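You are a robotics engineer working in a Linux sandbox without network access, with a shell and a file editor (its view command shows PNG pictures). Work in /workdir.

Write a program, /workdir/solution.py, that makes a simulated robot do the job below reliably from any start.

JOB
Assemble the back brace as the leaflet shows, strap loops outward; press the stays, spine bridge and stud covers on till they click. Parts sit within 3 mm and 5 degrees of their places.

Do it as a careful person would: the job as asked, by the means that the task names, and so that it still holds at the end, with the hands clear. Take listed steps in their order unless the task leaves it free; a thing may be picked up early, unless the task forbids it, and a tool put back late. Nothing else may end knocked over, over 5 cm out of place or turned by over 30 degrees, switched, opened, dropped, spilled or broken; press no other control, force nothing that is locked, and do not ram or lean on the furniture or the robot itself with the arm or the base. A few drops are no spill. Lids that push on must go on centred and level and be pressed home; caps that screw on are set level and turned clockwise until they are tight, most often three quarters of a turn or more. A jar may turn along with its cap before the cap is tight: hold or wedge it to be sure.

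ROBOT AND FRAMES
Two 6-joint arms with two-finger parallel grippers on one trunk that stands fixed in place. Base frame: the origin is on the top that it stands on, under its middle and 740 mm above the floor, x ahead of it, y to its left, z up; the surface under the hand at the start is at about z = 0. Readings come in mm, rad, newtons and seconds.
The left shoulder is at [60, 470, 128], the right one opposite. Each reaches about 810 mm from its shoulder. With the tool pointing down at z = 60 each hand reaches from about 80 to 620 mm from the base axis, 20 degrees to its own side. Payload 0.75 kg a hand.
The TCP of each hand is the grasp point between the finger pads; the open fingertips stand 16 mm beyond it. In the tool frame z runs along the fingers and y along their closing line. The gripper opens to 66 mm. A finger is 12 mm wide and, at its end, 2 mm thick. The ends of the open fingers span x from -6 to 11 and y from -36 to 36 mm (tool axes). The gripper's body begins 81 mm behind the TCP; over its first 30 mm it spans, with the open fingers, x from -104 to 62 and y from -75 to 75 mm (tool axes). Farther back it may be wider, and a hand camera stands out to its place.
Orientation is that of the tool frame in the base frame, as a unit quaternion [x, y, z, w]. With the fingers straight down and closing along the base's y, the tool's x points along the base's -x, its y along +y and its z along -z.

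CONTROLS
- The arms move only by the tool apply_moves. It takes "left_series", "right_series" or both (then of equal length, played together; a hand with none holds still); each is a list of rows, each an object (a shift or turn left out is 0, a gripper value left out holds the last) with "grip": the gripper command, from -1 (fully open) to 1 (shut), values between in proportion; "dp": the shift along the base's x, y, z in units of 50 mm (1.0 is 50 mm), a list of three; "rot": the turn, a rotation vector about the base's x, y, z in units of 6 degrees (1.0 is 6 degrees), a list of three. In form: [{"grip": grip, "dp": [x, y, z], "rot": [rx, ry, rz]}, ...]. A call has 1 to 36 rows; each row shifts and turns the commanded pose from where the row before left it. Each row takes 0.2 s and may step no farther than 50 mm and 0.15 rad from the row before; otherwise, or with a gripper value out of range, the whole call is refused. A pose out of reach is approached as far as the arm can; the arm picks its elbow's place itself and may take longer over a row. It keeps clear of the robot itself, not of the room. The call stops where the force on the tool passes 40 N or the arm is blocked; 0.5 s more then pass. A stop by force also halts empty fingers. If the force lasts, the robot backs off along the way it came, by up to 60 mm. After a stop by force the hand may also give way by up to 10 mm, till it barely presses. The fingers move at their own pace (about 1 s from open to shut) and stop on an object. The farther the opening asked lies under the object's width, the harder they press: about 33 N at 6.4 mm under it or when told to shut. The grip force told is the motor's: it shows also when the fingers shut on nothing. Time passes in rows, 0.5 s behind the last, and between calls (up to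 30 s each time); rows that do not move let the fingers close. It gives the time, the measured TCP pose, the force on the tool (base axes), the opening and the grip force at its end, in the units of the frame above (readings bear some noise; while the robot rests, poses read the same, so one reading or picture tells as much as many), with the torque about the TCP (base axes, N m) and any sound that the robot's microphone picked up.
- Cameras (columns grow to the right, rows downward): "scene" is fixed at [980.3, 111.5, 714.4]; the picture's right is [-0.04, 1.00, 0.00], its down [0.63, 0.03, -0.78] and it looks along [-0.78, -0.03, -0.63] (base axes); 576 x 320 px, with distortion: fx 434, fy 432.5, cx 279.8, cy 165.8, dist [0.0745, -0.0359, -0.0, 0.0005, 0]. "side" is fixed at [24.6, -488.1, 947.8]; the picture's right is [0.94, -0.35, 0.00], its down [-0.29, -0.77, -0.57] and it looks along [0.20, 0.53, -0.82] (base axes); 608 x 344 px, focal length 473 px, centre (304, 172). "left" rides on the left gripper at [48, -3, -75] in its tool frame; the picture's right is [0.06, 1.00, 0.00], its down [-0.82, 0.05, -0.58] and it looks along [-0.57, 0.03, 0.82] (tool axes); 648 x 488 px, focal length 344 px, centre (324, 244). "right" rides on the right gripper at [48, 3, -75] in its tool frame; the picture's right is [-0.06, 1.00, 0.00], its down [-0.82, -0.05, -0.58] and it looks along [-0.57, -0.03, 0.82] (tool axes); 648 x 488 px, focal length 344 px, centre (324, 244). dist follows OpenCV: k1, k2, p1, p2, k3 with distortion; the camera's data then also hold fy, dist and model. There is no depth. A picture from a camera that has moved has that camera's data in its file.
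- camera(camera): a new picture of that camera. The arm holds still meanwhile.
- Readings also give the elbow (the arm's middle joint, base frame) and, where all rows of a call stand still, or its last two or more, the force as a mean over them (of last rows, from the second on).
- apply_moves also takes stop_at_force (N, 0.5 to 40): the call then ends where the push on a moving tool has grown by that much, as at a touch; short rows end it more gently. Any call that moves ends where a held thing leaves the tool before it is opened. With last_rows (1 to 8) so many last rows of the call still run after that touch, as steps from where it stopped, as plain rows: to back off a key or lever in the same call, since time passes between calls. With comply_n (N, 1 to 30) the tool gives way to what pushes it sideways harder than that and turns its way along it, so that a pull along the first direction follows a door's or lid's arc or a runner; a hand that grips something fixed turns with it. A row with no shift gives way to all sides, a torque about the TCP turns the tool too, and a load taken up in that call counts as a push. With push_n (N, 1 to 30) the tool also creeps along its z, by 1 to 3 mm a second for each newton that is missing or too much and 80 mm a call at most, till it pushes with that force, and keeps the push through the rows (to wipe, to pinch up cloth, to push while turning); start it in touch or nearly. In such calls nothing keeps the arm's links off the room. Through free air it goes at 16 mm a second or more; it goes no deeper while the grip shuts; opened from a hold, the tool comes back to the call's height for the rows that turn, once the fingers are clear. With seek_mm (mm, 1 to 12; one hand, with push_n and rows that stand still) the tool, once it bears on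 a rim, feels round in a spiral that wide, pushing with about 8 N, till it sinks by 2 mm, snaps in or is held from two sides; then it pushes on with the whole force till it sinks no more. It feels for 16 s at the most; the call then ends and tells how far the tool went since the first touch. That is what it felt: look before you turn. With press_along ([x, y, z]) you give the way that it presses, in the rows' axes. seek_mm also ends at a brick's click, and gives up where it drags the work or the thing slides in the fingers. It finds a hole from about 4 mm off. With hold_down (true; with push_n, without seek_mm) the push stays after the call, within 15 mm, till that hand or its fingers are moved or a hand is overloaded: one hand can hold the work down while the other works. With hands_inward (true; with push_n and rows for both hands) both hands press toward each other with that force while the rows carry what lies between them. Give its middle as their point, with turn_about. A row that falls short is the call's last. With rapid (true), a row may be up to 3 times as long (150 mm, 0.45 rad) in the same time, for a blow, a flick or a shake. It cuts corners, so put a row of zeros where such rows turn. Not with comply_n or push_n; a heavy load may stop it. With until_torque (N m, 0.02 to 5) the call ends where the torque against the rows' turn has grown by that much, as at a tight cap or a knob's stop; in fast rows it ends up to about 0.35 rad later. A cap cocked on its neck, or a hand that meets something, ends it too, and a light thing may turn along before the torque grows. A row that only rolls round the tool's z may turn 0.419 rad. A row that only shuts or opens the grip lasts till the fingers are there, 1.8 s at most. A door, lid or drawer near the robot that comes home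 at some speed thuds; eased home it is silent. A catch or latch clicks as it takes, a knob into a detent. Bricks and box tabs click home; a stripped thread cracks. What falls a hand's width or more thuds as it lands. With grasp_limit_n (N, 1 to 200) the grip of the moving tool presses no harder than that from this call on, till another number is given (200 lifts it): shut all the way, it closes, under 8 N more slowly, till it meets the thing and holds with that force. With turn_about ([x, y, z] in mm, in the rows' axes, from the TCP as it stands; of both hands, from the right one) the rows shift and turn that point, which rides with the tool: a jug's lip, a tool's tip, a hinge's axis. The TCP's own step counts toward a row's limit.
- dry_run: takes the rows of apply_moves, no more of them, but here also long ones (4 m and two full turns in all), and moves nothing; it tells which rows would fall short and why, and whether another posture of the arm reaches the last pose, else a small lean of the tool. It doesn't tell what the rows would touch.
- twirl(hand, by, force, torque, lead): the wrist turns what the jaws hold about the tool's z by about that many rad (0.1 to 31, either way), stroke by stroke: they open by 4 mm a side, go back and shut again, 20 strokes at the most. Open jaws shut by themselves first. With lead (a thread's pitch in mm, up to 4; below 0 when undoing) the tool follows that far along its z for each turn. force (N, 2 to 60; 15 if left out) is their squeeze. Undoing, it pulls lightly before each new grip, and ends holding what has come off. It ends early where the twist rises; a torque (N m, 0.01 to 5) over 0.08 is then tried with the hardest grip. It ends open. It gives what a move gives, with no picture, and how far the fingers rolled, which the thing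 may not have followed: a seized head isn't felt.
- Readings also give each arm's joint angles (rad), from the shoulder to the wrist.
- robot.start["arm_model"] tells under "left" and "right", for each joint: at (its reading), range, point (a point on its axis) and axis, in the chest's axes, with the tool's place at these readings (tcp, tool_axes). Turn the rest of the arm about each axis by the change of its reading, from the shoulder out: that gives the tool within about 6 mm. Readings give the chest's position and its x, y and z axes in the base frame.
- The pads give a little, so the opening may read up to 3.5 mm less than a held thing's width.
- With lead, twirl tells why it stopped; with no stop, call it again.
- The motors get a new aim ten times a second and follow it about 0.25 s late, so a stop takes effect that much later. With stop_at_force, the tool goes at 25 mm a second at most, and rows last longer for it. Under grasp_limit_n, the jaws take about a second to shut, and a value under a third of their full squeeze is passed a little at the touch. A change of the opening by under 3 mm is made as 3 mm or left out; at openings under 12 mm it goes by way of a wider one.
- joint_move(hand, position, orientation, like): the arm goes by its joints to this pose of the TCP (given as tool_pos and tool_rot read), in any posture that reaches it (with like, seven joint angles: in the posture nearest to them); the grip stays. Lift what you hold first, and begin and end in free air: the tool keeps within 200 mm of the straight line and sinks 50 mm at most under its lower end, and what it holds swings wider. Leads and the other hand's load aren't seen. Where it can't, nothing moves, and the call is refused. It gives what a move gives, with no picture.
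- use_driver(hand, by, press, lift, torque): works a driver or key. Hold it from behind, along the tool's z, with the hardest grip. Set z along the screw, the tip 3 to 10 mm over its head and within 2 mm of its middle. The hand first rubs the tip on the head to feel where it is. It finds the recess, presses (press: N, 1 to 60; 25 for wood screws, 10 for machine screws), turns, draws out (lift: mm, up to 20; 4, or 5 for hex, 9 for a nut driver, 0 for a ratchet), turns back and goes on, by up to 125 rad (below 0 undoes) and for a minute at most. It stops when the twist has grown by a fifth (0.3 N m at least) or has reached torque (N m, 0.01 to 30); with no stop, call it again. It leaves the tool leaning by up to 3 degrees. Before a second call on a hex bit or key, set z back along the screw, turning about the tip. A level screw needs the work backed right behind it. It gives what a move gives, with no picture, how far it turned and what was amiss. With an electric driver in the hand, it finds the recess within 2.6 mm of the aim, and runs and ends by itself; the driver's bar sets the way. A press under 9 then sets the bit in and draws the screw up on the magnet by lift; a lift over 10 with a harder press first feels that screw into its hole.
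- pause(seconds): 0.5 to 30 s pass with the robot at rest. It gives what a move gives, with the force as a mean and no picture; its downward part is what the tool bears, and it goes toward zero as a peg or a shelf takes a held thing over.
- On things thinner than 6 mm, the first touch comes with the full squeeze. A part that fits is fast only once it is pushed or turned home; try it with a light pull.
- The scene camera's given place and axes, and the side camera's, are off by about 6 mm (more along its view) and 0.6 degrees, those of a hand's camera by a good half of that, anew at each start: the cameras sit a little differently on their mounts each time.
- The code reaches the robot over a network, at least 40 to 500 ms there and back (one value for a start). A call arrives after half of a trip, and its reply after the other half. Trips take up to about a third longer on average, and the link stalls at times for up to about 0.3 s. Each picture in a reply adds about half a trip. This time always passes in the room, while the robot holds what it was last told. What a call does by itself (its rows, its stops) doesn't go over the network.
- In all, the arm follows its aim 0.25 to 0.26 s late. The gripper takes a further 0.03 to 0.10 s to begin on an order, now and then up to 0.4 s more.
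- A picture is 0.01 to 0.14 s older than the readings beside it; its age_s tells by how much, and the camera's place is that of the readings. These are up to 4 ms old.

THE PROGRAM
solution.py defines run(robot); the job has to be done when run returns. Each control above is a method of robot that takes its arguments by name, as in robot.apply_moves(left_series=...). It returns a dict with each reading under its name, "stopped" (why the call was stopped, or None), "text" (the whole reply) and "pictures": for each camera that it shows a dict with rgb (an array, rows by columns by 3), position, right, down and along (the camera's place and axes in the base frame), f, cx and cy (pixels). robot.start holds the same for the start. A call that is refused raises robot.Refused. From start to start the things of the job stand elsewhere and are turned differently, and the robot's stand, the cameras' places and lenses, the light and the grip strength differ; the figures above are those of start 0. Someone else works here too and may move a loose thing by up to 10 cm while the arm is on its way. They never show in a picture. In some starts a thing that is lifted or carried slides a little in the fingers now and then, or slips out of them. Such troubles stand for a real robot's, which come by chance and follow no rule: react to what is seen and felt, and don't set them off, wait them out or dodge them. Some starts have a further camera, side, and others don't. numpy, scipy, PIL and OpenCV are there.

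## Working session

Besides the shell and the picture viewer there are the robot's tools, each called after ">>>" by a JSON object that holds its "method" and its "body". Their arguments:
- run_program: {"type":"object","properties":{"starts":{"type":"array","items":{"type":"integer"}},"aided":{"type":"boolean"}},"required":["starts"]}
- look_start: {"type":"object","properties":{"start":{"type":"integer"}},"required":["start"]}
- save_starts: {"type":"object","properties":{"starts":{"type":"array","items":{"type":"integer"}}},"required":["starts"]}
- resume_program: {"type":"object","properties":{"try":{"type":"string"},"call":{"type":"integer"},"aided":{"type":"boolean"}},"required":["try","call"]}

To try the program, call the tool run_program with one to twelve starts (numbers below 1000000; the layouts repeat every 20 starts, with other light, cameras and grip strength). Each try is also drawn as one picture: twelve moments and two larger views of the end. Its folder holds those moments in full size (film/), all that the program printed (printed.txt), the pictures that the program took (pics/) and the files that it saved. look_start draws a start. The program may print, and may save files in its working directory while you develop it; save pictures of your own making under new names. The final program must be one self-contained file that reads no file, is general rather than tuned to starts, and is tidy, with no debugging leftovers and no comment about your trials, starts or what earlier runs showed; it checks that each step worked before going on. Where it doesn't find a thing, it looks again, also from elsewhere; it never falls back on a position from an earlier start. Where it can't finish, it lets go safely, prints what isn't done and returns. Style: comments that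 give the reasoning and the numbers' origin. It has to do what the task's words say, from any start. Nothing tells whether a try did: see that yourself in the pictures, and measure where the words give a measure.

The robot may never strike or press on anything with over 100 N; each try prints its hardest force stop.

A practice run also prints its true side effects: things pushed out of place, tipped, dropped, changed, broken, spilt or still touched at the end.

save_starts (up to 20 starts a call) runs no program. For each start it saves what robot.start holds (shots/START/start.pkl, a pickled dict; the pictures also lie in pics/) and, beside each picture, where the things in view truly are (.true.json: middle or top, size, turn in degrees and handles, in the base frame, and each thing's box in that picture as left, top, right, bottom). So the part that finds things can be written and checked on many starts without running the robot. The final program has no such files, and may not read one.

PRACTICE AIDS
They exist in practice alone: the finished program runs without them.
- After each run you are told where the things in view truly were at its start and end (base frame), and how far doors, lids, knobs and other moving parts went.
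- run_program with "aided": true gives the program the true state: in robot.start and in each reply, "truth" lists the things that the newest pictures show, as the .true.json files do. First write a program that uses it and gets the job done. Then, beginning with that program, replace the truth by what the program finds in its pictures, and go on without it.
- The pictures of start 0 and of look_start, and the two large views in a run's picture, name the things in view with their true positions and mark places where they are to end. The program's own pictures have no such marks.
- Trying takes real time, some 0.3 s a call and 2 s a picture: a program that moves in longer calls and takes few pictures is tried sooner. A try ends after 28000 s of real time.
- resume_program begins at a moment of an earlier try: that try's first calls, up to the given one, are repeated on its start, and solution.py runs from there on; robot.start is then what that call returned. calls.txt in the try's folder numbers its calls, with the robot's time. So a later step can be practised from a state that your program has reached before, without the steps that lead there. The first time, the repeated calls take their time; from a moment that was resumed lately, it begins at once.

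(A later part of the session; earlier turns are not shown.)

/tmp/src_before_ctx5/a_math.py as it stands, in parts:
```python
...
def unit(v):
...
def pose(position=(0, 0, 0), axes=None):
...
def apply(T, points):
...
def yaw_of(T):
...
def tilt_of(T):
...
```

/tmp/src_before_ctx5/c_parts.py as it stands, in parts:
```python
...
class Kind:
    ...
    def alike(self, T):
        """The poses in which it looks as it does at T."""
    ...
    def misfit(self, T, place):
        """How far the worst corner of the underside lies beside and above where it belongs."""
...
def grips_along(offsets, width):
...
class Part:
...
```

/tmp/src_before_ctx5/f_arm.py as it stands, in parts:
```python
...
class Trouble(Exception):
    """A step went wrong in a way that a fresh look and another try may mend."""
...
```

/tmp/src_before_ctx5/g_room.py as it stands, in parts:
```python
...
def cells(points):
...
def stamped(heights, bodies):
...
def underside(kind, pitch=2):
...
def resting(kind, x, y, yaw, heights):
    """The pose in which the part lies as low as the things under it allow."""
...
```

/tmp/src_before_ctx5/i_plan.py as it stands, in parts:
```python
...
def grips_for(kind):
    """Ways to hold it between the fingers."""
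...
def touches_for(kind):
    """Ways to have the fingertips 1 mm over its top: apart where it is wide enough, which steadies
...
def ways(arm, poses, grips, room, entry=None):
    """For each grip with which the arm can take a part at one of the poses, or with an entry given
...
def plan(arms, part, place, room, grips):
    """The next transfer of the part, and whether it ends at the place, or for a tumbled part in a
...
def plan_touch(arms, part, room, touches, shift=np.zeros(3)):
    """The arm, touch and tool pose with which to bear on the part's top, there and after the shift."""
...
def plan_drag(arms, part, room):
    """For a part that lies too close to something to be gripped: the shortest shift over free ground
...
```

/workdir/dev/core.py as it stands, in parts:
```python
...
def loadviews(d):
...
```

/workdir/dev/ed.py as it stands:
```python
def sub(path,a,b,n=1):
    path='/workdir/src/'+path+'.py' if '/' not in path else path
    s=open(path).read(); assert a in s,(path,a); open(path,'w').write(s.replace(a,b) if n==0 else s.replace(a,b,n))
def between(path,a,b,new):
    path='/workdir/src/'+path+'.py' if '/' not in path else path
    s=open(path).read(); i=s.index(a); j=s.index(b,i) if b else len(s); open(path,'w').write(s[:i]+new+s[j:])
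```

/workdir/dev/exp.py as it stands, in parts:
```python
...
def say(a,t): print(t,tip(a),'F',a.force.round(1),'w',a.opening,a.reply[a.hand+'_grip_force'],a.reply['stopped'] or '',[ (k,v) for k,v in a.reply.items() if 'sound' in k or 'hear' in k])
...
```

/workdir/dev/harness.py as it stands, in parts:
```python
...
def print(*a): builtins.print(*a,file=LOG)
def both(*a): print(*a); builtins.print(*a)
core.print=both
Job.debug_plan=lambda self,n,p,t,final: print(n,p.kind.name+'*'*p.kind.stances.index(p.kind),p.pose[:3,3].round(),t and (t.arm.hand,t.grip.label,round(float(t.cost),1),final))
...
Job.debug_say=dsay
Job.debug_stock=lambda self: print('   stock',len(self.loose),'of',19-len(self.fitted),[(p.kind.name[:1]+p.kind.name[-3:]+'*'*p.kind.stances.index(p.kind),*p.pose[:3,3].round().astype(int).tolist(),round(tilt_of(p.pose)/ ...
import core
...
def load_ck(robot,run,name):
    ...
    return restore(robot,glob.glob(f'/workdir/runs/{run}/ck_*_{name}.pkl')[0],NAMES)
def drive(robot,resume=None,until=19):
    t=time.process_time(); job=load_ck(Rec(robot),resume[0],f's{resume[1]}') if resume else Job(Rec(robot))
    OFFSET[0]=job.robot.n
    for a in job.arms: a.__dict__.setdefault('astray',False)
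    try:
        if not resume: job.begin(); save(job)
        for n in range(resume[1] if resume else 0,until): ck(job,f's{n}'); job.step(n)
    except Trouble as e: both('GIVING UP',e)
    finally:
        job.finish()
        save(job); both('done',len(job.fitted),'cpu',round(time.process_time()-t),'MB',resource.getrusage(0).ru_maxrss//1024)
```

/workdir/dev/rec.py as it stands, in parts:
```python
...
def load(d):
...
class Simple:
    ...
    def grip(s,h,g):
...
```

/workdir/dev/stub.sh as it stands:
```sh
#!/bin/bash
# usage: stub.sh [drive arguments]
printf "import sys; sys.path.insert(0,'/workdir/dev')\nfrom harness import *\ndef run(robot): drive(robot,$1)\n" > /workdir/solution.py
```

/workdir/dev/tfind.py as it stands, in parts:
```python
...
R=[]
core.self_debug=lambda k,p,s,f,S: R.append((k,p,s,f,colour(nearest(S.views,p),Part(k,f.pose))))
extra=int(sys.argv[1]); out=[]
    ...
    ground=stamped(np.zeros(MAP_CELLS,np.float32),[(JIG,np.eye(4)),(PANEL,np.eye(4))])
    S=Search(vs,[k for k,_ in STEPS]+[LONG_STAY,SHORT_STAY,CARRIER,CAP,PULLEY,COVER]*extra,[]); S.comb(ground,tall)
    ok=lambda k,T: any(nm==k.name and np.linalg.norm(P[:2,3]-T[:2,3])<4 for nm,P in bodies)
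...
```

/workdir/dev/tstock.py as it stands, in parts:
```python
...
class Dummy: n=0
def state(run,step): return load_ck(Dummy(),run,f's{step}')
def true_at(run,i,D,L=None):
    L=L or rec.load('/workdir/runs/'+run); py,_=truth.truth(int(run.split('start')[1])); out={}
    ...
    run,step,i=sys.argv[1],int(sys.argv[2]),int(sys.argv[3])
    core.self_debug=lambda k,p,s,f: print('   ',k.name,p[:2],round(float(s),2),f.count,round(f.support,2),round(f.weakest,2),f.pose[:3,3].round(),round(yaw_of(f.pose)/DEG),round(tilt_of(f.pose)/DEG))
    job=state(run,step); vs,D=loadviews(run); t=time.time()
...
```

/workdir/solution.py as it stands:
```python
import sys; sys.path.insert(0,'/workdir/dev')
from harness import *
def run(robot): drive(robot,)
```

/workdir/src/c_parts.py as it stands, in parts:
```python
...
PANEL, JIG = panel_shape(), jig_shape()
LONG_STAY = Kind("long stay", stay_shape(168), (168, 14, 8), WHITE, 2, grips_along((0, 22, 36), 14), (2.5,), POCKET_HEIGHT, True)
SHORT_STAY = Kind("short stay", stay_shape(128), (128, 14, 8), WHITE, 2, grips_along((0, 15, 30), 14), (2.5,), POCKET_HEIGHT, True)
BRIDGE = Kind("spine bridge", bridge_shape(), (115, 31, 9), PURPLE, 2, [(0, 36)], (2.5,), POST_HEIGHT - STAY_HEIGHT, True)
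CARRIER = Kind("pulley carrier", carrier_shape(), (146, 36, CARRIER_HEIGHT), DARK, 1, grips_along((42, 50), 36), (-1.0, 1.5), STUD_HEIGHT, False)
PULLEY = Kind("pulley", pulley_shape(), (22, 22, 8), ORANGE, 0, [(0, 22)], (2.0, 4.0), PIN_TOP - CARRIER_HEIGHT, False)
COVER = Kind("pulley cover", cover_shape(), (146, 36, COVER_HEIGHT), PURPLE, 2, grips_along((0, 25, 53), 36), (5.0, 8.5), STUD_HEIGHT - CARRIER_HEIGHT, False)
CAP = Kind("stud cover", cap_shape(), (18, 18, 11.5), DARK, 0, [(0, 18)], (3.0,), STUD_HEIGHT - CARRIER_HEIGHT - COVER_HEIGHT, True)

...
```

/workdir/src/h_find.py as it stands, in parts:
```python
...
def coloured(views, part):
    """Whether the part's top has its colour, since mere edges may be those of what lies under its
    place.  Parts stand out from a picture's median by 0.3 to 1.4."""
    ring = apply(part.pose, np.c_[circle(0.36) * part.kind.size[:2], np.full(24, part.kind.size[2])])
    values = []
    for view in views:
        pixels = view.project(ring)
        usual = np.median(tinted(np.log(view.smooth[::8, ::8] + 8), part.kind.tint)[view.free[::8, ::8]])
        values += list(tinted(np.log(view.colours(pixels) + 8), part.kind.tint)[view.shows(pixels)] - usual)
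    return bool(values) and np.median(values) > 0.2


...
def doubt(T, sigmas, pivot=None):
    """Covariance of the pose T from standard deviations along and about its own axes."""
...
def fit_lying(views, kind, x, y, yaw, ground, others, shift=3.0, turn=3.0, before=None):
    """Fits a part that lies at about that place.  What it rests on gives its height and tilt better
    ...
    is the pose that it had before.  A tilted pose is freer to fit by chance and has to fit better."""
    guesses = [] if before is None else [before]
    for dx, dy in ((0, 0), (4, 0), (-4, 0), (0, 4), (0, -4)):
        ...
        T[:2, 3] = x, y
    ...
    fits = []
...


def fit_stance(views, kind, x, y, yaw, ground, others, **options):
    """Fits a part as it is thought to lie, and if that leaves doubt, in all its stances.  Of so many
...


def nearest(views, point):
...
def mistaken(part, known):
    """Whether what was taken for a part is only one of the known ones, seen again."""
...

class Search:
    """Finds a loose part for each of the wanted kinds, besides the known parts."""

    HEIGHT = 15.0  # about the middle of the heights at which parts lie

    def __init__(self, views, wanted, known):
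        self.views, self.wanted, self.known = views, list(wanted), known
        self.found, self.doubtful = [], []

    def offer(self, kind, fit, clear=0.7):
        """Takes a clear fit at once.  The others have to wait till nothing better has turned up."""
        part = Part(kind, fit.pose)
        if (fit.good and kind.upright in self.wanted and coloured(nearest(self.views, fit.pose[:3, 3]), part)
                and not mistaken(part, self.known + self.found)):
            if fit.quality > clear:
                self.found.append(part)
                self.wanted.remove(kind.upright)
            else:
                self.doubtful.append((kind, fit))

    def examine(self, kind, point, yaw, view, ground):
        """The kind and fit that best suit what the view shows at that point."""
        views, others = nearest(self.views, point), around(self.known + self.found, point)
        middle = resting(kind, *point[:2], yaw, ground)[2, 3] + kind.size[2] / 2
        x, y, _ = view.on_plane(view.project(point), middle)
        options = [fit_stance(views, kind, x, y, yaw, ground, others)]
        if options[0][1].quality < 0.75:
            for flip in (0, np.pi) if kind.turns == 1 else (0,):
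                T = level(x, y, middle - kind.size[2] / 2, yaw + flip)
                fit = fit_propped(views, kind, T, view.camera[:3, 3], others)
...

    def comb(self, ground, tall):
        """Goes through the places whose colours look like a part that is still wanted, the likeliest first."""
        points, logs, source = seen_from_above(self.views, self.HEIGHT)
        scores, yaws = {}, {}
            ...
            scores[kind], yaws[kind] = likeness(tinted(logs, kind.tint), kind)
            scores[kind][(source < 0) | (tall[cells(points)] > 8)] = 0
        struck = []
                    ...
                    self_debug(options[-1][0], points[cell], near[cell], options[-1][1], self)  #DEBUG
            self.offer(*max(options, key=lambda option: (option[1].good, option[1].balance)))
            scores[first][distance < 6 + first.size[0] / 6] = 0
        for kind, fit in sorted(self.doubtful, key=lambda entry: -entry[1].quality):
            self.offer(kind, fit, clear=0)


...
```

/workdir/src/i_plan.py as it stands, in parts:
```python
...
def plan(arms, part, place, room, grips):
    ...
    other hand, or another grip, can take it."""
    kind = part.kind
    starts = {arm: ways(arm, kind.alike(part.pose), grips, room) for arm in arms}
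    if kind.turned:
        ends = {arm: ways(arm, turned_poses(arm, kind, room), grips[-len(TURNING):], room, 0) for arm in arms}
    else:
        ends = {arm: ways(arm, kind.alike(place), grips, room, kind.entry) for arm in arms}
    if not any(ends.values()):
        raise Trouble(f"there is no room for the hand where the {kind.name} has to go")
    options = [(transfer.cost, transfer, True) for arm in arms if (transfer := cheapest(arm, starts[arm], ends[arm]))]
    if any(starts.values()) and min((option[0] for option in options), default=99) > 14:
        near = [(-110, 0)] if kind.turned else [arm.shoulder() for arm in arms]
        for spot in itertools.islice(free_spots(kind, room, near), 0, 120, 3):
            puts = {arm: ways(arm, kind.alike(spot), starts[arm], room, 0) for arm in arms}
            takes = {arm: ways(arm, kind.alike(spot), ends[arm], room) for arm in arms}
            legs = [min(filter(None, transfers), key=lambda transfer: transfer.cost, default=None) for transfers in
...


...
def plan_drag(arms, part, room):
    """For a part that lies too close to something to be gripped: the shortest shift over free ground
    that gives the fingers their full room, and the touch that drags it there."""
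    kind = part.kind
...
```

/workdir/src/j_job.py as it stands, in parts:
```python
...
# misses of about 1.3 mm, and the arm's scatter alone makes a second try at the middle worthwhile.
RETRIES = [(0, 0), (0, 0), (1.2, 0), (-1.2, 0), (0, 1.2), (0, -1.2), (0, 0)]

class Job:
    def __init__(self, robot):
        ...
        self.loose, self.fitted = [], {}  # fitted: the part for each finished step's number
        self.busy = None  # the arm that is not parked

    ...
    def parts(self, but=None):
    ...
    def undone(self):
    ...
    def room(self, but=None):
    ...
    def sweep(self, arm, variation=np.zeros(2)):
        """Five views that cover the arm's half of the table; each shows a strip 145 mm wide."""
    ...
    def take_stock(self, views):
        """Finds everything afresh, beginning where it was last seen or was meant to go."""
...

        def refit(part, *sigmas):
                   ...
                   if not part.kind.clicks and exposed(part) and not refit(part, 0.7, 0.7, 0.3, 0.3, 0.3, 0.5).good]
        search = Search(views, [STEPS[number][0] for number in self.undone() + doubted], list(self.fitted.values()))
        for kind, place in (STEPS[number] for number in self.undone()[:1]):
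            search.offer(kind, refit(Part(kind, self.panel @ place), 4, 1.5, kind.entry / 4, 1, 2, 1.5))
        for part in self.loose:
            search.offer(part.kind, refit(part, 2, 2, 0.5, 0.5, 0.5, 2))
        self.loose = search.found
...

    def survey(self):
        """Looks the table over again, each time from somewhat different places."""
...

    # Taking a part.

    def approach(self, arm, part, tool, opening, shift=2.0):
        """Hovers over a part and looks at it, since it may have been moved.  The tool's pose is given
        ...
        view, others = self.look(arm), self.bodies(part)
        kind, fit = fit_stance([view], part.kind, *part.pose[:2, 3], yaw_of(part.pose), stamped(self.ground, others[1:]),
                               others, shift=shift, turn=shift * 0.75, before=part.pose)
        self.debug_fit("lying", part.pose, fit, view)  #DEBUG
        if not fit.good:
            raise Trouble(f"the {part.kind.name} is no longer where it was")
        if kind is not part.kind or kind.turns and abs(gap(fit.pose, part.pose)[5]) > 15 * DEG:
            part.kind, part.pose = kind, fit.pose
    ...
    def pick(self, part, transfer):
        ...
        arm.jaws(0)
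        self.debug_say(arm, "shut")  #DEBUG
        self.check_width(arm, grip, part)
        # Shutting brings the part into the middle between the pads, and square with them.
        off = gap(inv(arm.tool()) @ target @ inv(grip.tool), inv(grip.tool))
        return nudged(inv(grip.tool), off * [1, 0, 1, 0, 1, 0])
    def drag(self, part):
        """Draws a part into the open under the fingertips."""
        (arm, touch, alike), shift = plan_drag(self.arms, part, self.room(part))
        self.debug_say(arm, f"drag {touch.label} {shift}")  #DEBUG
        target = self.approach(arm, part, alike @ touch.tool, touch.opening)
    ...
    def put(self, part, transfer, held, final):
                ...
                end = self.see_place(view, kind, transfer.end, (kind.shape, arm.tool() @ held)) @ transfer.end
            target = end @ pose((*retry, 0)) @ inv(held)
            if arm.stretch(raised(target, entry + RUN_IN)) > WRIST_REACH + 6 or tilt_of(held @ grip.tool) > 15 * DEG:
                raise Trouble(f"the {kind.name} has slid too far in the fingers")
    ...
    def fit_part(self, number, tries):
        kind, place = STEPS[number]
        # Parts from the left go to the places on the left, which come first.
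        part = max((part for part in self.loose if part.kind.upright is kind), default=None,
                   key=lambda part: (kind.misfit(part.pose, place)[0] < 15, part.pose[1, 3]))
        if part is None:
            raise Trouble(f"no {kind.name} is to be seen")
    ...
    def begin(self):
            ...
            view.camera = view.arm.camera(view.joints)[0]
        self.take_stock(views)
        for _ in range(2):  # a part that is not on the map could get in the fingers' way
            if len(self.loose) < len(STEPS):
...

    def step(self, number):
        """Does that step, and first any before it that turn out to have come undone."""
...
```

```bash
cd /workdir/dev; cat > /tmp/q.py <<'E'
import pickle,numpy as np
np.set_printoptions(precision=2,suppress=True,linewidth=200)
R=pickle.load(open('/tmp/find0.pkl','rb'))+pickle.load(open('/tmp/find1.pkl','rb'))
for k in sorted({r[1] for r in R}):
    t=np.array([r[4:] for r in R if r[1]==k and r[3] and r[5]>.5 and r[6]>.25]); f=np.array([r[4:]+(r[2],) for r in R if r[1]==k and not r[3] and r[5]>.5 and r[6]>.25]).reshape(-1,10)
    q=(t[:,1]+t[:,2])/2
    print(k,len(t),'quality',np.sort(q)[:5],'colour',np.sort(t[:,3])[:4],'count',np.sort(t[:,4])[:3],'score',np.sort(t[:,0])[:3],'| false',len(f))
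    f=f[f[:,3]>.15]
    for r in f[np.argsort(-(f[:,1]+f[:,2]))[:6]]: print('     q %.2f score %.1f col %.2f n %d'%((r[1]+r[2])/2,r[0],r[3],r[4]),r[5:].round())
E
python /tmp/q.py; python tstock.py 030_start9 5 117 2>&1 | tail -3| cut -c1-500
```

```text
long stay 26 quality [0.69 0.78 0.78 0.85 0.85] colour [0.43 0.54 0.54 0.56] count [ 86. 127. 135.] score [2.61 2.67 2.71] | false 35
     q 0.84 score 2.0 col 0.62 n 115 [ 45. 233.  15.   3.   0.]
     q 0.81 score 0.8 col 0.23 n 92 [-185.  330.    9.    0.    0.]
     q 0.71 score 2.1 col 0.59 n 251 [ 42. 234.  17.   0.   0.]
     q 0.66 score 2.0 col 0.73 n 143 [ 39. 234.  18.   0.   0.]
     q 0.65 score 2.0 col 0.49 n 213 [ 42. 234.  17.   0.   0.]
     q 0.65 score 2.1 col 0.73 n 126 [ 43. 233.  17.   0.   0.]
pulley 78 quality [0.65 0.71 0.72 0.73 0.74] colour [0.6  0.69 0.71 0.77] count [52. 53. 56.] score [2.06 2.91 3.06] | false 3
     q 0.58 score 1.4 col 0.19 n 45 [ 64. 302.  13.  36.   1.]
     q 0.43 score 1.5 col 0.23 n 45 [ 64. 381.  17.  32.   0.]
     q 0.39 score 1.2 col 0.17 n 58 [ 61. 152.  13.  30.   0.]
pulley carrier 26 quality [0.62 0.69 0.71 0.71 0.71] colour [0.34 0.4  0.43 0.45] count [438. 547. 628.] score [1.7  1.78 1.79] | false 2
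     q 0.54 score 1.6 col 0.36 n 456 [-179. -561.    0.    0.    0.]
     q 0.42 score 1.5 col 0.46 n 506 [-180. -551.    0.    0.    0.]
pulley cover 26 quality [0.55 0.63 0.65 0.66 0.67] colour [0.34 0.37 0.38 0.39] count [130. 217. 268.] score [2.12 2.5  3.06] | false 0
short stay 26 quality [0.96 0.97 0.97 0.98 0.98] colour [0.51 0.53 0.54 0.56] count [ 83.  85. 101.] score [2.51 2.65 2.67] | false 21
     q 0.98 score 1.6 col 0.21 n 201 [-186.  309.    3.    1.    0.]
     q 0.98 score 1.6 col 0.16 n 210 [-187.  309.   -0.    3.    0.]
     q 0.83 score 1.7 col 0.18 n 82 [-185.  310.    9.    0.    0.]
     q 0.82 score 1.4 col 0.18 n 151 [-183.  314.    9.    0.    0.]
     q 0.79 score 1.4 col 0.18 n 186 [-184.  313.    9.    0.    0.]
     q 0.62 score 1.3 col 0.93 n 66 [  47. -657.    1.    3.    0.]
spine bridge 13 quality [0.88 0.91 0.92 0.93 0.95] colour [0.74 0.76 0.76 0.76] count [364. 382. 418.] score [5.3  5.37 5.43] | false 0
stud cover 52 quality [0.69 0.72 0.73 0.73 0.73] colour [0.54 0.54 0.55 0.56] count [45. 47. 48.] score [3.21 3.33 3.45] | false 128
     q 0.94 score 1.2 col 0.35 n 18 [ 48. 148.   9.   0.   1.]
     q 0.91 score 1.5 col 0.27 n 38 [ 61. 338.  14.  21.   1.]
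     q 0.86 score 1.5 col 0.26 n 30 [ 62. 294.  14.  26.   1.]
     q 0.81 score 1.6 col 0.16 n 40 [ 126. -310.    8.   50.    0.]
     q 0.77 score 1.3 col 0.44 n 38 [ -0. 147.   5.  24.   1.]
     q 0.75 score 1.7 col 0.27 n 22 [  57. -347.    9.    0.    1.]
    self_debug(options[-1][0], points[cell], near[cell], options[-1][1], self)  #DEBUG
    ~~~~~~~~~~^^^^^^^^^^^^^^^^^^^^^^^^^^^^^^^^^^^^^^^^^^^^^^^^^^^^^^^^^^^^^^^^
TypeError: <lambda>() takes 4 positional arguments but 5 were given
```

```bash
cd /workdir/dev; python - <<'E'
from ed import *
between('h_find','class Search:','    def examine(','''class Search:
    """Finds a loose part for each of the wanted kinds, besides the known parts.  Suspects are the
    spots at which a part was thought to be but could not be taken."""

    HEIGHT = 15.0  # about the middle of the heights at which parts lie

    def __init__(self, views, wanted, known, suspects):
        self.views, self.wanted, self.known, self.suspects = views, list(wanted), known, suspects
        self.found, self.doubtful = [], []

    def admits(self, part):
        return (part.kind.upright in self.wanted and not mistaken(part, self.known + self.found)
                and coloured(nearest(self.views, part.pose[:3, 3]), part))

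    def take(self, part):
        self.found.append(part)
        self.wanted.remove(part.kind.upright)

    def offer(self, kind, fit, likely=True):
        """Takes a clear fit at once.  The others have to wait till nothing better has turned up."""
        part = Part(kind, fit.pose)
        if fit.good and self.admits(part):
            letdowns = sum(np.linalg.norm(spot - fit.pose[:3, 3]) < 12 for spot in self.suspects)
            if likely and fit.quality > 0.6 and not letdowns:
                self.take(part)
            else:
                self.doubtful.append((max(fit.balance, 1) / 2 ** letdowns, part))

''')
sub('h_find','''            self.offer(*max(options, key=lambda option: (option[1].good, option[1].balance)))
''','''            self.offer(*max(options, key=lambda option: (option[1].good, option[1].balance)), likely=scores[first].max() > 1.6)
''')
sub('h_find','''        for kind, fit in sorted(self.doubtful, key=lambda entry: -entry[1].quality):
            self.offer(kind, fit, clear=0)
''','''        for _, part in sorted(self.doubtful, key=lambda entry: -entry[0]):
            if self.admits(part):
                self.take(part)
''')
sub('h_find','''the likeliest first."""''','''the likeliest
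        first.  Parts that lie level in the open score over 1.6, propped ones down to half of that."""''')
sub('h_find','''    place.  Parts stand out from a picture's median by 0.3 to 1.4."""''','''    place.  Stays, pulleys and caps stand out from a picture's median by over 0.4, the broad parts,
    which glare, by over 0.3; the board's label, which has a stay's outline, by 0.2."""''')
sub('h_find','np.median(values) > 0.2','np.median(values) > (0.2 if part.kind.size[1] > 30 else 0.3)')
sub('j_job','''list(self.fitted.values()))
''','''list(self.fitted.values()), self.suspects)
''')
sub('j_job','''        self.busy = None ''','''        self.suspects = []  # spots at which a part was thought to be but could not be taken
        self.busy = None ''')
sub('/workdir/dev/tstock.py','lambda k,p,s,f:','lambda k,p,s,f,S:')
sub('/workdir/dev/tstock.py',"def state(run,step): return load_ck(Dummy(),run,f's{step}')","def state(run,step):\n    j=load_ck(Dummy(),run,f's{step}'); j.__dict__.setdefault('suspects',[]); return j")
sub('/workdir/dev/tfind.py','*extra,[])','*extra,[],[])')
E
python tstock.py 030_start9 5 117 2>&1 | grep -v "0\.[0-4][0-9]* 0\.[0-2]" | cut -c1-500
```

```text
    pulley carrier [ -16. -182.] 2.57 486 0.93 0.89 [ -14. -182.   16.] -7 5
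    pulley carrier [-44. 658.] 0.88 85 0.6 0.31 [-43. 663.  -0.] 0 0
    pulley carrier [-206.  306.] 0.87 607 0.5 0.08 [-206.  303.    6.] -90 31
    pulley carrier [ 10. 110.] 0.85 1093 0.83 0.74 [ 15. 107.  19.] 30 12
    pulley carrier [-12. 658.] 0.76 103 0.61 0.18 [-11. 662.  -0.] 0 0
    pulley carrier [-76. 656.] 0.67 82 0.66 0.31 [-74. 662.   0.] 1 0
    pulley carrier [-108.  654.] 0.52 83 0.71 0.31 [-107.  662.   -0.] 0 0
   stock 14 of 14 [('pley', -237, -83, 0, 0), ('pley', -302, -145, -1, 1), ('sver', -133, 285, 9, 0), ('pley', -296, -32, -1, 1), ('sver', -128, 222, 8, 0), ('sver', -98, 294, 8, 0), ('pley', -169, -114, 8, 0), ('pley', -188, -177, 9, 0), ('pley', -120, -170, 8, 0), ('pver', -30, -255, 8, 0), ('sver', -128, 383, 9, 0), ('pver', 25, -345, 16, 0), ('pier', -15, -183, 16, 5), ('pier', 15, 107, 19, 12)]
81 s
[('pulley carrier', array([ -13., -174.,   23.]), 84.0, 5), ('pulley carrier', array([ 10., 115.,  24.]), 120.0, 12), ('short stay', array([ 1., 48., 17.]), -90.0, 0), ('long stay', array([ 1., 16., 17.]), -90.0, 0), ('long stay', array([  1., -16.,  17.]), -90.0, 0), ('short stay', array([  0., -48.,  17.]), 90.0, 0)]
```

```bash
cd /workdir/dev; python - <<'E'
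from ed import *
sub('h_find','if likely and fit.quality > 0.6 and not letdowns:','if (likely or fit.balance > 200) and fit.quality > 0.6 and not letdowns:')
sub('h_find','(source < 0) | (tall[cells(points)] > 8)]','(source < 0) | (tall[cells(points)] > 8) | (np.abs(points[..., 1]) > 560)]')
between('h_find','''    guesses = [] if before is None else [before]''','''def fit_stance''','''    def among(T, poses):
        return any(np.abs(gap(T, other) / ALIKE).max() < 1 for other in poses)

    before, guesses, fits = [] if before is None else [before], [], []
    rests = [pose((-dx, -dy, 0)) @ resting(kind, x + dx, y + dy, yaw, ground) for dx, dy in ((0, 0), (4, 0), (-4, 0), (0, 4), (0, -4))]
    for T in rests + before:
        if not among(T, guesses):
            guesses.append(T)
            free = 1 if tilt_of(T) < 0.01 else 3 if tilt_of(T) < 0.2 else 20
            fit = Fit(views, kind.shape, T, doubt(T, (shift, shift, 0.5 * free ** 0.5, 0.4 * free, 0.4 * free, turn)), others)
            fits.append((fit.support - 0.03 * np.log(free) + 0.1 * among(T, before), fit))
    return max(fits, key=lambda entry: entry[0])[1]


''')
sub('j_job','''        kind, fit = fit_stance([view], part.kind, *part.pose[:2, 3], yaw_of(part.pose), stamped(self.ground, others[1:]),
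                               others, shift=shift, turn=shift * 0.75, before=part.pose)
''','''        # One view alone could take a shadow's edge for the part's, so the old pose has the first say.
        for reach in (0.8, shift):
            kind, fit = fit_stance([view], part.kind, *part.pose[:2, 3], yaw_of(part.pose), stamped(self.ground, others[1:]),
                                   others, shift=reach, turn=reach * 0.75, before=part.pose)
            if fit.quality > 0.8:
                break
''')
sub('j_job','opening, shift=2.0):','opening, shift=2.5):')
sub('j_job','refit(part, 2, 2, 0.5, 0.5, 0.5, 2)','refit(part, 2, 2, 0.2, 0.2, 0.2, 2)')
sub('j_job','''RETRIES = [(0, 0), (0, 0), (1.2, 0), (-1.2, 0), (0, 1.2), (0, -1.2), (0, 0)]''',
'''RETRIES = 1.2 * np.array([(0, 0), (0, 0), (1, 0), (-1, 0), (0, 1), (0, -1), (2, 0), (-2, 0), (0, 0)])''')
sub('j_job','''            target = end @ pose((*retry, 0)) @ inv(held)
''','''            along = 2.5 if kind.tint == WHITE else 1  # a stay's pocket takes in more that way, and it is seen less well
            target = end @ pose((retry[0] * along, retry[1], 0)) @ inv(held)
''')
between('j_job','    def survey(self):','    # Taking a part.','''    def survey(self, views=()):
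        """Looks the table over, and again from farther out and in for as long as a part is missing."""
        for ahead in (0, 80, -60):
            if ahead or not views:
                variation = self.random.uniform((-20, 0), (20, 50)) + [ahead, 0]
                arms = sorted(self.arms, key=lambda arm: arm is not self.busy)
                views = [*views] + [view for arm in arms for view in self.sweep(arm, variation)]
            self.take_stock(views)
            if len(self.loose) == len(self.undone()):
                break

''')
between('j_job','''        self.take_stock(views)
        for _ in range(2):''','''    def step(''','''        self.survey(views)

''')
sub('j_job','''        # Parts from the left go to the places on the left, which come first.
        part = max((part for part in self.loose if part.kind.upright is kind), default=None,
                   key=lambda part: (kind.misfit(part.pose, place)[0] < 15, part.pose[1, 3]))
''','''        # A part that has fallen onto the panel is in the way and goes first.  Else parts from the left
        # go to the places on the left, which come first.
        part = max((part for part in self.loose if part.kind.upright is kind), default=None,
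                   key=lambda part: (-min(np.linalg.norm(gap(part.pose, place)[:2]), 15), (np.abs(part.pose[:2, 3]) < 130).all(), part.pose[1, 3]))
''')
sub('j_job','''        if not fit.good:
            raise Trouble(f"the {part.kind.name} is no longer''','''        if not fit.good:
            self.suspects.append(part.pose[:3, 3])
            raise Trouble(f"the {part.kind.name} is no longer''')
sub('j_job','''        self.debug_say(arm, "shut")  #DEBUG
''','''        self.debug_say(arm, "shut")  #DEBUG
        if arm.opening < 2:
            self.suspects.append(part.pose[:3, 3])
''')
sub('j_job','''        (arm, touch, alike), shift = plan_drag(self.arms, part, self.room(part))
''','''        found = plan_drag(self.arms, part, self.room(part))
        if not found:
            self.suspects.append(part.pose[:3, 3])
            raise Trouble(f"the fingers cannot get at the {part.kind.name}")
        (arm, touch, alike), shift = found
''')
between('i_plan','''    kind = part.kind
    below = apply''','','''    kind = part.kind
    below = apply(part.pose, underside(kind))
    grips = [grip for grip in grips_for(kind) if grip.cost < 2]
    angles = yaw_of(part.pose) + np.arange(0, 360, 30) * DEG
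    for wanted, distance, angle in itertools.product(room.MARGINS[:0:-1], (30, 45, 60, 90, 120), angles):
        shift = rot(Z * angle) @ X * distance
        way = below + unit(shift) * np.arange(8, distance + 12, 4)[:, None, None]
        if (room.heights[cells(way)] < way[..., 2] + 3.5).all():  # a fitted height is good to 2 mm
            found = [ways(arm, kind.alike(pose(shift) @ part.pose), grips, room) for arm in arms]
            if any(option[2] >= wanted for options in found for option in options.values()):
                if touch := plan_touch(arms, part, room, touches_for(kind), shift):
                    return touch, shift
    return None
''')
sub('i_plan','''gives the fingers their full room, and''','''gives the fingers room, and''')
sub('c_parts','grips_along((0, 22, 36), 14), (2.5,)','grips_along((0, 22, 36, 48, 60, 72), 14), (2.5, 4.8)')
sub('c_parts','grips_along((0, 15, 30), 14), (2.5,)','grips_along((0, 15, 30, 42, 54), 14), (2.5, 4.8)')
sub('c_parts','[(0, 36)], (2.5,)','[(0, 36)] + grips_along((30,), 31), (2.5, 5.5)')
sub('c_parts','grips_along((42, 50), 36)','grips_along((42, 50, 63), 36)')
sub('c_parts','grips_along((0, 25, 53), 36)','grips_along((0, 25, 53, 65), 36)')
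sub('c_parts','[(0, 18)], (3.0,)','[(0, 18)], (3.0, 6.0)')
# harness
s=open('harness.py').read()
s=s.replace("def drive(robot,resume=None,until=19):","""DROP=dict(armed=False,done=set(),steps=(),rng=None)
_rows,_put=Arm.rows,Job.put
def rows(self,rows):
    side=np.linalg.norm(sum((np.array(r.get('dp',[0,0,0.]))[:2]*50 for r in rows),np.zeros(2)))
    if DROP['armed'] and side>50 and len(rows)>3:
        DROP['armed']=False; k=int(DROP['rng'].integers(len(rows)//4,len(rows)-1)); rows=[dict(r) for r in rows[:k+3]]
        rows[k]['grip']=1-2*(self.opening+9)/66; _rows(self,rows); r=_rows(self,[{'grip':1}]); r['stopped']='injected'; return r
    return _rows(self,rows)
def put(self,part,transfer,held,final):
    n=self.undone()[0]
    if n in DROP['steps'] and n not in DROP['done']: DROP['done'].add(n); DROP['armed']=True
    try: return _put(self,part,transfer,held,final)
    finally: DROP['armed']=False
Arm.rows,Job.put=rows,put
def drive(robot,resume=None,until=19,drops=(),seed=0):
    DROP.update(steps=drops,rng=np.random.default_rng(int(abs(robot.start['left_tool_pos'][0])*10)+seed))""")
s=s.replace("    OFFSET[0]=job.robot.n\n","    OFFSET[0]=job.robot.n; job.__dict__.setdefault('suspects',[]); job.loose=list(job.loose)\n")
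s=s.replace("core.print=both","def brief(*a):\n    print(*a)\n    if 'injected' not in str(a[0]): builtins.print(str(a[0])[:70])\ncore.print=brief")
s=s.replace("""for p in self.loose if p.kind.upright in(PULLEY,CAP,COVER) or self.fitted])""","""for p in self.loose if not self.fitted or self.undone() and p.kind.upright is STEPS[self.undone()[0]][0]])""")
open('harness.py','w').write(s)
E
cat tplan.py | head -40
```

```text
import sys,time; sys.path.insert(0,'/workdir/dev')
from exp import *
import truth
class Fake:
    Refused=KeyError
    def __init__(s,st): s.start=st
    def joint_move(s,**k): return dict(s.start,text='')
    def camera(s,camera): return dict(s.start,text='')
KN={'long stay':LONG_STAY,'short stay':SHORT_STAY,'pulley carrier':CARRIER,'lace pulley':PULLEY,'pulley cover':COVER,'stud cover':CAP}
ground=stamped(np.zeros(MAP_CELLS,np.float32),[(JIG,np.eye(4)),(PANEL,np.eye(4))])
def scene(n):
    st=pickle.load(open(f'/workdir/shots/{n}/start.pkl','rb')); py,T=truth.truth(n)
    arms=[Arm(Fake(st),h) for h in('left','right')]
    for a in arms: a.base=inv(level(380,py,0))
    parts=[Part(BRIDGE,level(-155,0,17,np.pi/2))]
    for t in T:
        k=KN[t['name']]; yaw=(t['yaw']-90)*DEG; w=t['w']-(rot(Z*yaw)@[0,8,0] if k is CARRIER else 0)
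        P=resting(k,w[0],w[1],yaw,ground)
        if t['tilt']>20: P=pose(w-rot(-Y*t['tilt']*DEG)@[0,0,4],rot(-Y*t['tilt']*DEG))
        elif abs(tilt_of(P)/DEG-t['tilt'])>1.5: print('tilt?',t['name'],tilt_of(P)/DEG,t['tilt'])
        parts.append(Part(k,P))
    tall=np.maximum(ground,tall_things(arms[0].base,[(60,470,0),(60,-470,0)],rectangle(-169,170,-700,-406)))
    return py,arms,parts,tall
if __name__=='__main__':
  for n in map(int,sys.argv[1:]):
    py,arms,parts,tall=scene(n)
    loose=list(parts); out=[]; t0=time.time()
    for k,place in STEPS:
        c=sorted([p for p in loose if p.kind is k],key=lambda p:-p.pose[1,3])
        if not c: continue
        part=c[0]; loose.remove(part); s=k.name.split()[-1][:3]+':'; show=k is COVER
        for leg in range(4):
            room=Room(stamped(tall,[p.body for p in parts if p is not part]))
            tr,final=plan(arms,part,place,room,grips_for(k))
            if tr is None:
                show=True; s+='DRAG%s%d'%(part.pose[:2,3].round(),yaw_of(part.pose)/DEG)
                try:
                    (arm,touch,alike),shift=plan_drag(arms,part,room); s+=str(touch.label)+str(shift[:2].round()); part.pose=pose(shift)@part.pose; continue
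                except Trouble as e: s+='FAIL'; part.pose=place; break
            s+=tr.arm.hand[0]+'(%d,%g,%d)%.0f'%(tr.grip.label[0],tr.grip.label[1],tr.grip.label[3],tr.cost); part.pose=tr.end; show|=tr.cost>9
```

```bash
cd /workdir/dev; cat > /tmp/z.py <<'E'
import sys; sys.path.insert(0,'/workdir/dev')
from tstock import *
core.self_debug=lambda *a: None
for run,step,i in(('030_start7',1,28),('030_start9',5,117)):
    job=state(run,step); vs,D=loadviews(run); t=time.time()
    job.take_stock(vs[i:i+10]); print(round(time.time()-t),'s'); t=time.time()
    kind,place=STEPS[step]
    part=max((p for p in job.loose if p.kind is kind),key=lambda p:p.pose[1,3])
    tr,final=plan(job.arms,part,place,job.room(part),grips_for(kind)); job.debug_plan(step,part,tr,final); print(round(time.time()-t),'s'); t=time.time()
    r=plan_drag(job.arms,part,job.room(part)); print(r and (r[0][1].label,r[1]),round(time.time()-t),'s')
E
python /tmp/z.py; cd ..; dev/stub.sh "drops=range(19)"
```

```text
   stock 18 of 18 [('ltay', 35, 131, 8, 0)]
3 s
1 long stay [ 35. 131.   8.] ('left', (-60, 2.5, 0, 0), 8.6, True)
1 s
((0, 9.0, 0, 0), array([-59.96,  -2.09,   0.  ])) 0 s
   stock 14 of 14 [('pier', -15, -182, 15, 5), ('pier', 15, 107, 19, 12)]
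16 s
5 pulley carrier [ 15. 107.  19.] ('left', (42, -1.0, 0, 18), 4.9, True)
1 s
((0, 6.0, 270, 0), array([25.94, 15.07,  0.  ])) 0 s
```

>>> {"method": "run_program", "body": {"starts": [12,13,15,16], "aided": true}}

```text
start 12: the program ran to its end; ended at 1049 s after 698 calls; force stops 7, the hardest at 45 N; side effects: none; picture: runs/031_start12/film.png
truly, at the start (base frame, mm): pulley carrier middle [405.0, -128.0, 24.0], turned -90.0 degrees; lace pulley middle [112.0, 67.0, 4.0], turned 101.0 degrees; lace pulley middle [149.0, -3.0, 4.0], turned 164.0 degrees; lace pulley middle [104.0, -94.0, 4.0], turned 97.0 degrees; pulley cover middle [426.0, -230.0, 16.0], turned 87.0 degrees; pulley carrier middle [405.0, 222.0, 24.0], turned -90.0 degrees; lace pulley middle [145.0, -185.0, 4.0], turned -57.0 degrees; lace pulley middle [234.0, -185.0, 13.0], turned 93.0 degrees; lace pulley middle [201.0, -239.0, 13.0], turned -30.0 degrees; pulley cover middle [405.0, -290.0, 24.0], turned -90.0 degrees; short stay middle [405.0, 376.0, 21.0], turned -90.0 degrees; long stay middle [405.0, 420.0, 21.0], turned -90.0 degrees; long stay middle [405.0, 332.0, 21.0], turned -90.0 degrees; short stay middle [405.0, 288.0, 21.0], turned -90.0 degrees; stud cover middle [289.0, 417.0, 15.0], turned -112.0 degrees; stud cover middle [150.0, 268.0, 6.0], turned 149.0 degrees
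truly, at the end (base frame, mm): pulley carrier middle [405.0, -128.0, 24.0], turned -90.0 degrees; lace pulley middle [112.0, 67.0, 4.0], turned 101.0 degrees; lace pulley middle [149.0, -3.0, 4.0], turned 164.0 degrees; lace pulley middle [104.0, -94.0, 4.0], turned 97.0 degrees; pulley cover middle [426.0, -230.0, 16.0], turned 87.0 degrees; pulley carrier middle [405.0, 222.0, 24.0], turned -90.0 degrees; lace pulley middle [145.0, -185.0, 4.0], turned -57.0 degrees; lace pulley middle [234.0, -185.0, 13.0], turned 93.0 degrees; lace pulley middle [201.0, -239.0, 13.0], turned -30.0 degrees; pulley cover middle [405.0, -290.0, 24.0], turned -90.0 degrees; short stay middle [381.0, 104.0, 17.0], turned 90.0 degrees; long stay middle [381.0, 72.0, 17.0], turned -90.0 degrees; long stay middle [381.0, 40.0, 17.0], turned -90.0 degrees; short stay middle [405.0, 288.0, 21.0], turned -89.0 degrees; stud cover middle [289.0, 417.0, 15.0], turned -112.0 degrees; stud cover middle [150.0, 268.0, 6.0], turned 149.0 degrees
Step 1: the left arm was stopped: stopped in row 4 (left hand): the he
Step 2: the left arm was stopped: stopped in row 4 (left hand): the he
Step 3: the left arm was stopped: stopped in row 4 (left hand): the fo
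Step 3: the left arm was stopped: stopped in row 2 (left hand): the fo
Step 3: the left arm was stopped: stopped in row 3 (left hand): the fo
Step 3: the left arm was stopped: stopped in row 4 (left hand): the fo
Step 3: the left arm was stopped: stopped in row 5 (left hand): the fo
Step 3: the left arm was stopped: stopped in row 3 (left hand): the fo
Step 3: the left arm was stopped: stopped in row 5 (left hand): the fo
GIVING UP step 3 failed eight times
Not fitted: short stay (step 3), short stay (step 4), spine bridge (st
done 2 cpu 52 MB 344

start 13: the program ran to its end; ended at 724 s after 327 calls; force stops 0; side effects: none; picture: runs/031_start13/film.png
truly, at the start (base frame, mm): pulley carrier middle [385.0, -141.0, 21.0], turned 82.0 degrees; lace pulley middle [189.0, -204.0, 13.0], turned -45.0 degrees; lace pulley middle [168.0, 101.0, 4.0], turned 163.0 degrees; lace pulley middle [144.0, -241.0, 4.0], turned 125.0 degrees; pulley cover middle [405.0, -215.0, 24.0], turned -90.0 degrees; pulley carrier middle [405.0, 222.0, 24.0], turned -90.0 degrees; lace pulley middle [171.0, -108.0, 4.0], turned -150.0 degrees; lace pulley middle [231.0, -122.0, 13.0], turned -5.0 degrees; lace pulley middle [133.0, -60.0, 4.0], turned 41.0 degrees; pulley cover middle [323.0, -302.0, 16.0], turned -102.0 degrees; short stay middle [405.0, 376.0, 21.0], turned -90.0 degrees; long stay middle [405.0, 420.0, 21.0], turned -90.0 degrees; long stay middle [405.0, 332.0, 21.0], turned -90.0 degrees; short stay middle [405.0, 288.0, 21.0], turned -90.0 degrees; stud cover middle [213.0, 327.0, 15.0], turned -19.0 degrees; stud cover middle [145.0, 209.0, 6.0], turned -40.0 degrees
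truly, at the end (base frame, mm): pulley carrier middle [385.0, -141.0, 21.0], turned 82.0 degrees; lace pulley middle [189.0, -204.0, 13.0], turned -45.0 degrees; lace pulley middle [168.0, 101.0, 4.0], turned 163.0 degrees; lace pulley middle [144.0, -241.0, 4.0], turned 125.0 degrees; pulley cover middle [405.0, -215.0, 24.0], turned -90.0 degrees; pulley carrier middle [405.0, 222.0, 24.0], turned -90.0 degrees; lace pulley middle [171.0, -108.0, 4.0], turned -150.0 degrees; lace pulley middle [231.0, -122.0, 13.0], turned -5.0 degrees; lace pulley middle [133.0, -60.0, 4.0], turned 41.0 degrees; pulley cover middle [323.0, -302.0, 16.0], turned -102.0 degrees; short stay middle [405.0, 376.0, 21.0], turned -90.0 degrees; long stay middle [406.0, 118.0, 20.0], turned 21.0 degrees; long stay middle [405.0, 332.0, 21.0], turned -90.0 degrees; short stay middle [405.0, 288.0, 21.0], turned -90.0 degrees; stud cover middle [213.0, 327.0, 15.0], turned -19.0 degrees; stud cover middle [145.0, 209.0, 6.0], turned -40.0 degrees
Step 1: the long stay is not between the fingers.
Step 1: the long stay is not between the fingers.
Step 1: the long stay is not between the fingers.
Step 1: the long stay is not between the fingers.
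Step 1: the long stay is not between the fingers.
Step 1: the long stay is not between the fingers.
Step 1: the long stay is not between the fingers.
GIVING UP step 1 failed eight times
Not fitted: long stay (step 1), long stay (step 2), short stay (step 3
done 0 cpu 118 MB 354

start 15: the program ran to its end; ended at 1394 s after 558 calls; force stops 1, the hardest at 49 N; side effects: none; picture: runs/031_start15/film.png
truly, at the start (base frame, mm): pulley carrier middle [350.0, -229.0, 24.0], turned -67.0 degrees; lace pulley middle [164.0, -75.0, 4.0], turned -149.0 degrees; lace pulley middle [155.0, -166.0, 4.0], turned 93.0 degrees; lace pulley middle [272.0, -238.0, 13.0], turned -42.0 degrees; pulley cover middle [405.0, -315.0, 24.0], turned -90.0 degrees; pulley carrier middle [405.0, 122.0, 24.0], turned -90.0 degrees; lace pulley middle [141.0, -242.0, 4.0], turned -109.0 degrees; lace pulley middle [191.0, -207.0, 13.0], turned -27.0 degrees; lace pulley middle [119.0, -71.0, 4.0], turned 104.0 degrees; pulley cover middle [405.0, -390.0, 24.0], turned -90.0 degrees; short stay middle [405.0, 276.0, 21.0], turned -90.0 degrees; long stay middle [405.0, 320.0, 21.0], turned -90.0 degrees; long stay middle [405.0, 232.0, 21.0], turned -90.0 degrees; short stay middle [405.0, 188.0, 21.0], turned -90.0 degrees; stud cover middle [215.0, 93.0, 15.0], turned -116.0 degrees; stud cover middle [272.0, 239.0, 15.0], turned -96.0 degrees
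truly, at the end (base frame, mm): pulley carrier middle [350.0, -229.0, 24.0], turned -67.0 degrees; lace pulley middle [164.0, -75.0, 4.0], turned -149.0 degrees; lace pulley middle [155.0, -166.0, 4.0], turned 93.0 degrees; lace pulley middle [272.0, -238.0, 13.0], turned -42.0 degrees; pulley cover middle [405.0, -315.0, 24.0], turned -90.0 degrees; pulley carrier middle [405.0, 122.0, 24.0], turned -90.0 degrees; lace pulley middle [141.0, -242.0, 4.0], turned -109.0 degrees; lace pulley middle [191.0, -207.0, 13.0], turned -27.0 degrees; lace pulley middle [119.0, -71.0, 4.0], turned 104.0 degrees; pulley cover middle [405.0, -390.0, 24.0], turned -90.0 degrees; short stay middle [405.0, 276.0, 21.0], turned -90.0 degrees; long stay middle [406.0, -29.0, 25.0], turned -94.0 degrees; long stay middle [381.0, -30.0, 17.0], turned -90.0 degrees; short stay middle [405.0, 188.0, 21.0], turned -90.0 degrees; stud cover middle [215.0, 93.0, 15.0], turned -116.0 degrees; stud cover middle [272.0, 239.0, 15.0], turned -96.0 degrees
Step 2: no long stay is to be seen.
Step 2: the long stay is no longer where it was.
Step 2: no long stay is to be seen.
Step 2: no long stay is to be seen.
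Step 2: no long stay is to be seen.
Step 2: the long stay is no longer where it was.
Step 2: the right arm was stopped: stopped in row 5 (right hand): the 
GIVING UP step 2 failed eight times
Not fitted: long stay (step 2), short stay (step 3), short stay (step 
done 1 cpu 636 MB 430

start 16: the program ran to its end; ended at 1304 s after 751 calls; force stops 0; side effects: none; picture: runs/031_start16/film.png
truly, at the start (base frame, mm): pulley carrier middle [363.0, -225.0, 23.0], turned -93.0 degrees; lace pulley middle [198.0, -199.0, 13.0], turned 107.0 degrees; lace pulley middle [138.0, -42.0, 4.0], turned -117.0 degrees; lace pulley middle [175.0, -118.0, 8.0], turned 12.0 degrees; pulley cover middle [450.0, -314.0, 16.0], turned -77.0 degrees; pulley carrier middle [405.0, 122.0, 24.0], turned -90.0 degrees; lace pulley middle [216.0, -338.0, 13.0], turned -4.0 degrees; lace pulley middle [148.0, -302.0, 4.0], turned -69.0 degrees; lace pulley middle [124.0, -227.0, 4.0], turned 178.0 degrees; pulley cover middle [405.0, -390.0, 24.0], turned -90.0 degrees; short stay middle [405.0, 276.0, 21.0], turned -90.0 degrees; long stay middle [405.0, 320.0, 21.0], turned -90.0 degrees; long stay middle [405.0, 232.0, 21.0], turned -90.0 degrees; short stay middle [405.0, 188.0, 21.0], turned -90.0 degrees; stud cover middle [157.0, 206.0, 6.0], turned -172.0 degrees; stud cover middle [218.0, 273.0, 15.0], turned -117.0 degrees
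truly, at the end (base frame, mm): pulley carrier middle [363.0, -225.0, 23.0], turned -93.0 degrees; lace pulley middle [198.0, -199.0, 13.0], turned 107.0 degrees; lace pulley middle [110.0, -51.0, 4.0], turned -130.0 degrees; lace pulley middle [175.0, -118.0, 8.0], turned 12.0 degrees; pulley cover middle [450.0, -314.0, 16.0], turned -77.0 degrees; pulley carrier middle [405.0, 122.0, 24.0], turned -90.0 degrees; lace pulley middle [216.0, -338.0, 13.0], turned -4.0 degrees; lace pulley middle [148.0, -302.0, 4.0], turned -69.0 degrees; lace pulley middle [124.0, -227.0, 4.0], turned 178.0 degrees; pulley cover middle [405.0, -390.0, 24.0], turned -90.0 degrees; short stay middle [159.0, 21.0, 7.0], turned 175.0 degrees; long stay middle [380.0, -29.0, 17.0], turned -90.0 degrees; long stay middle [380.0, -61.0, 17.0], turned -90.0 degrees; short stay middle [380.0, 3.0, 17.0], turned -90.0 degrees; stud cover middle [157.0, 206.0, 6.0], turned -172.0 degrees; stud cover middle [218.0, 273.0, 15.0], turned -117.0 degrees
Step 1: the long stay is no longer where it was.
Step 3: the short stay does not sit at its place.
Step 4: the short stay is not between the fingers.
Step 4: the short stay is not between the fingers.
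Step 4: the short stay is not between the fingers.
Step 4: the short stay is no longer where it was.
Step 4: the short stay is no longer where it was.
Step 4: the short stay is no longer where it was.
Step 4: the short stay is no longer where it was.
GIVING UP step 4 failed eight times
Not fitted: short stay (step 4), spine bridge (step 5), pulley carrier
done 3 cpu 192 MB 342
```

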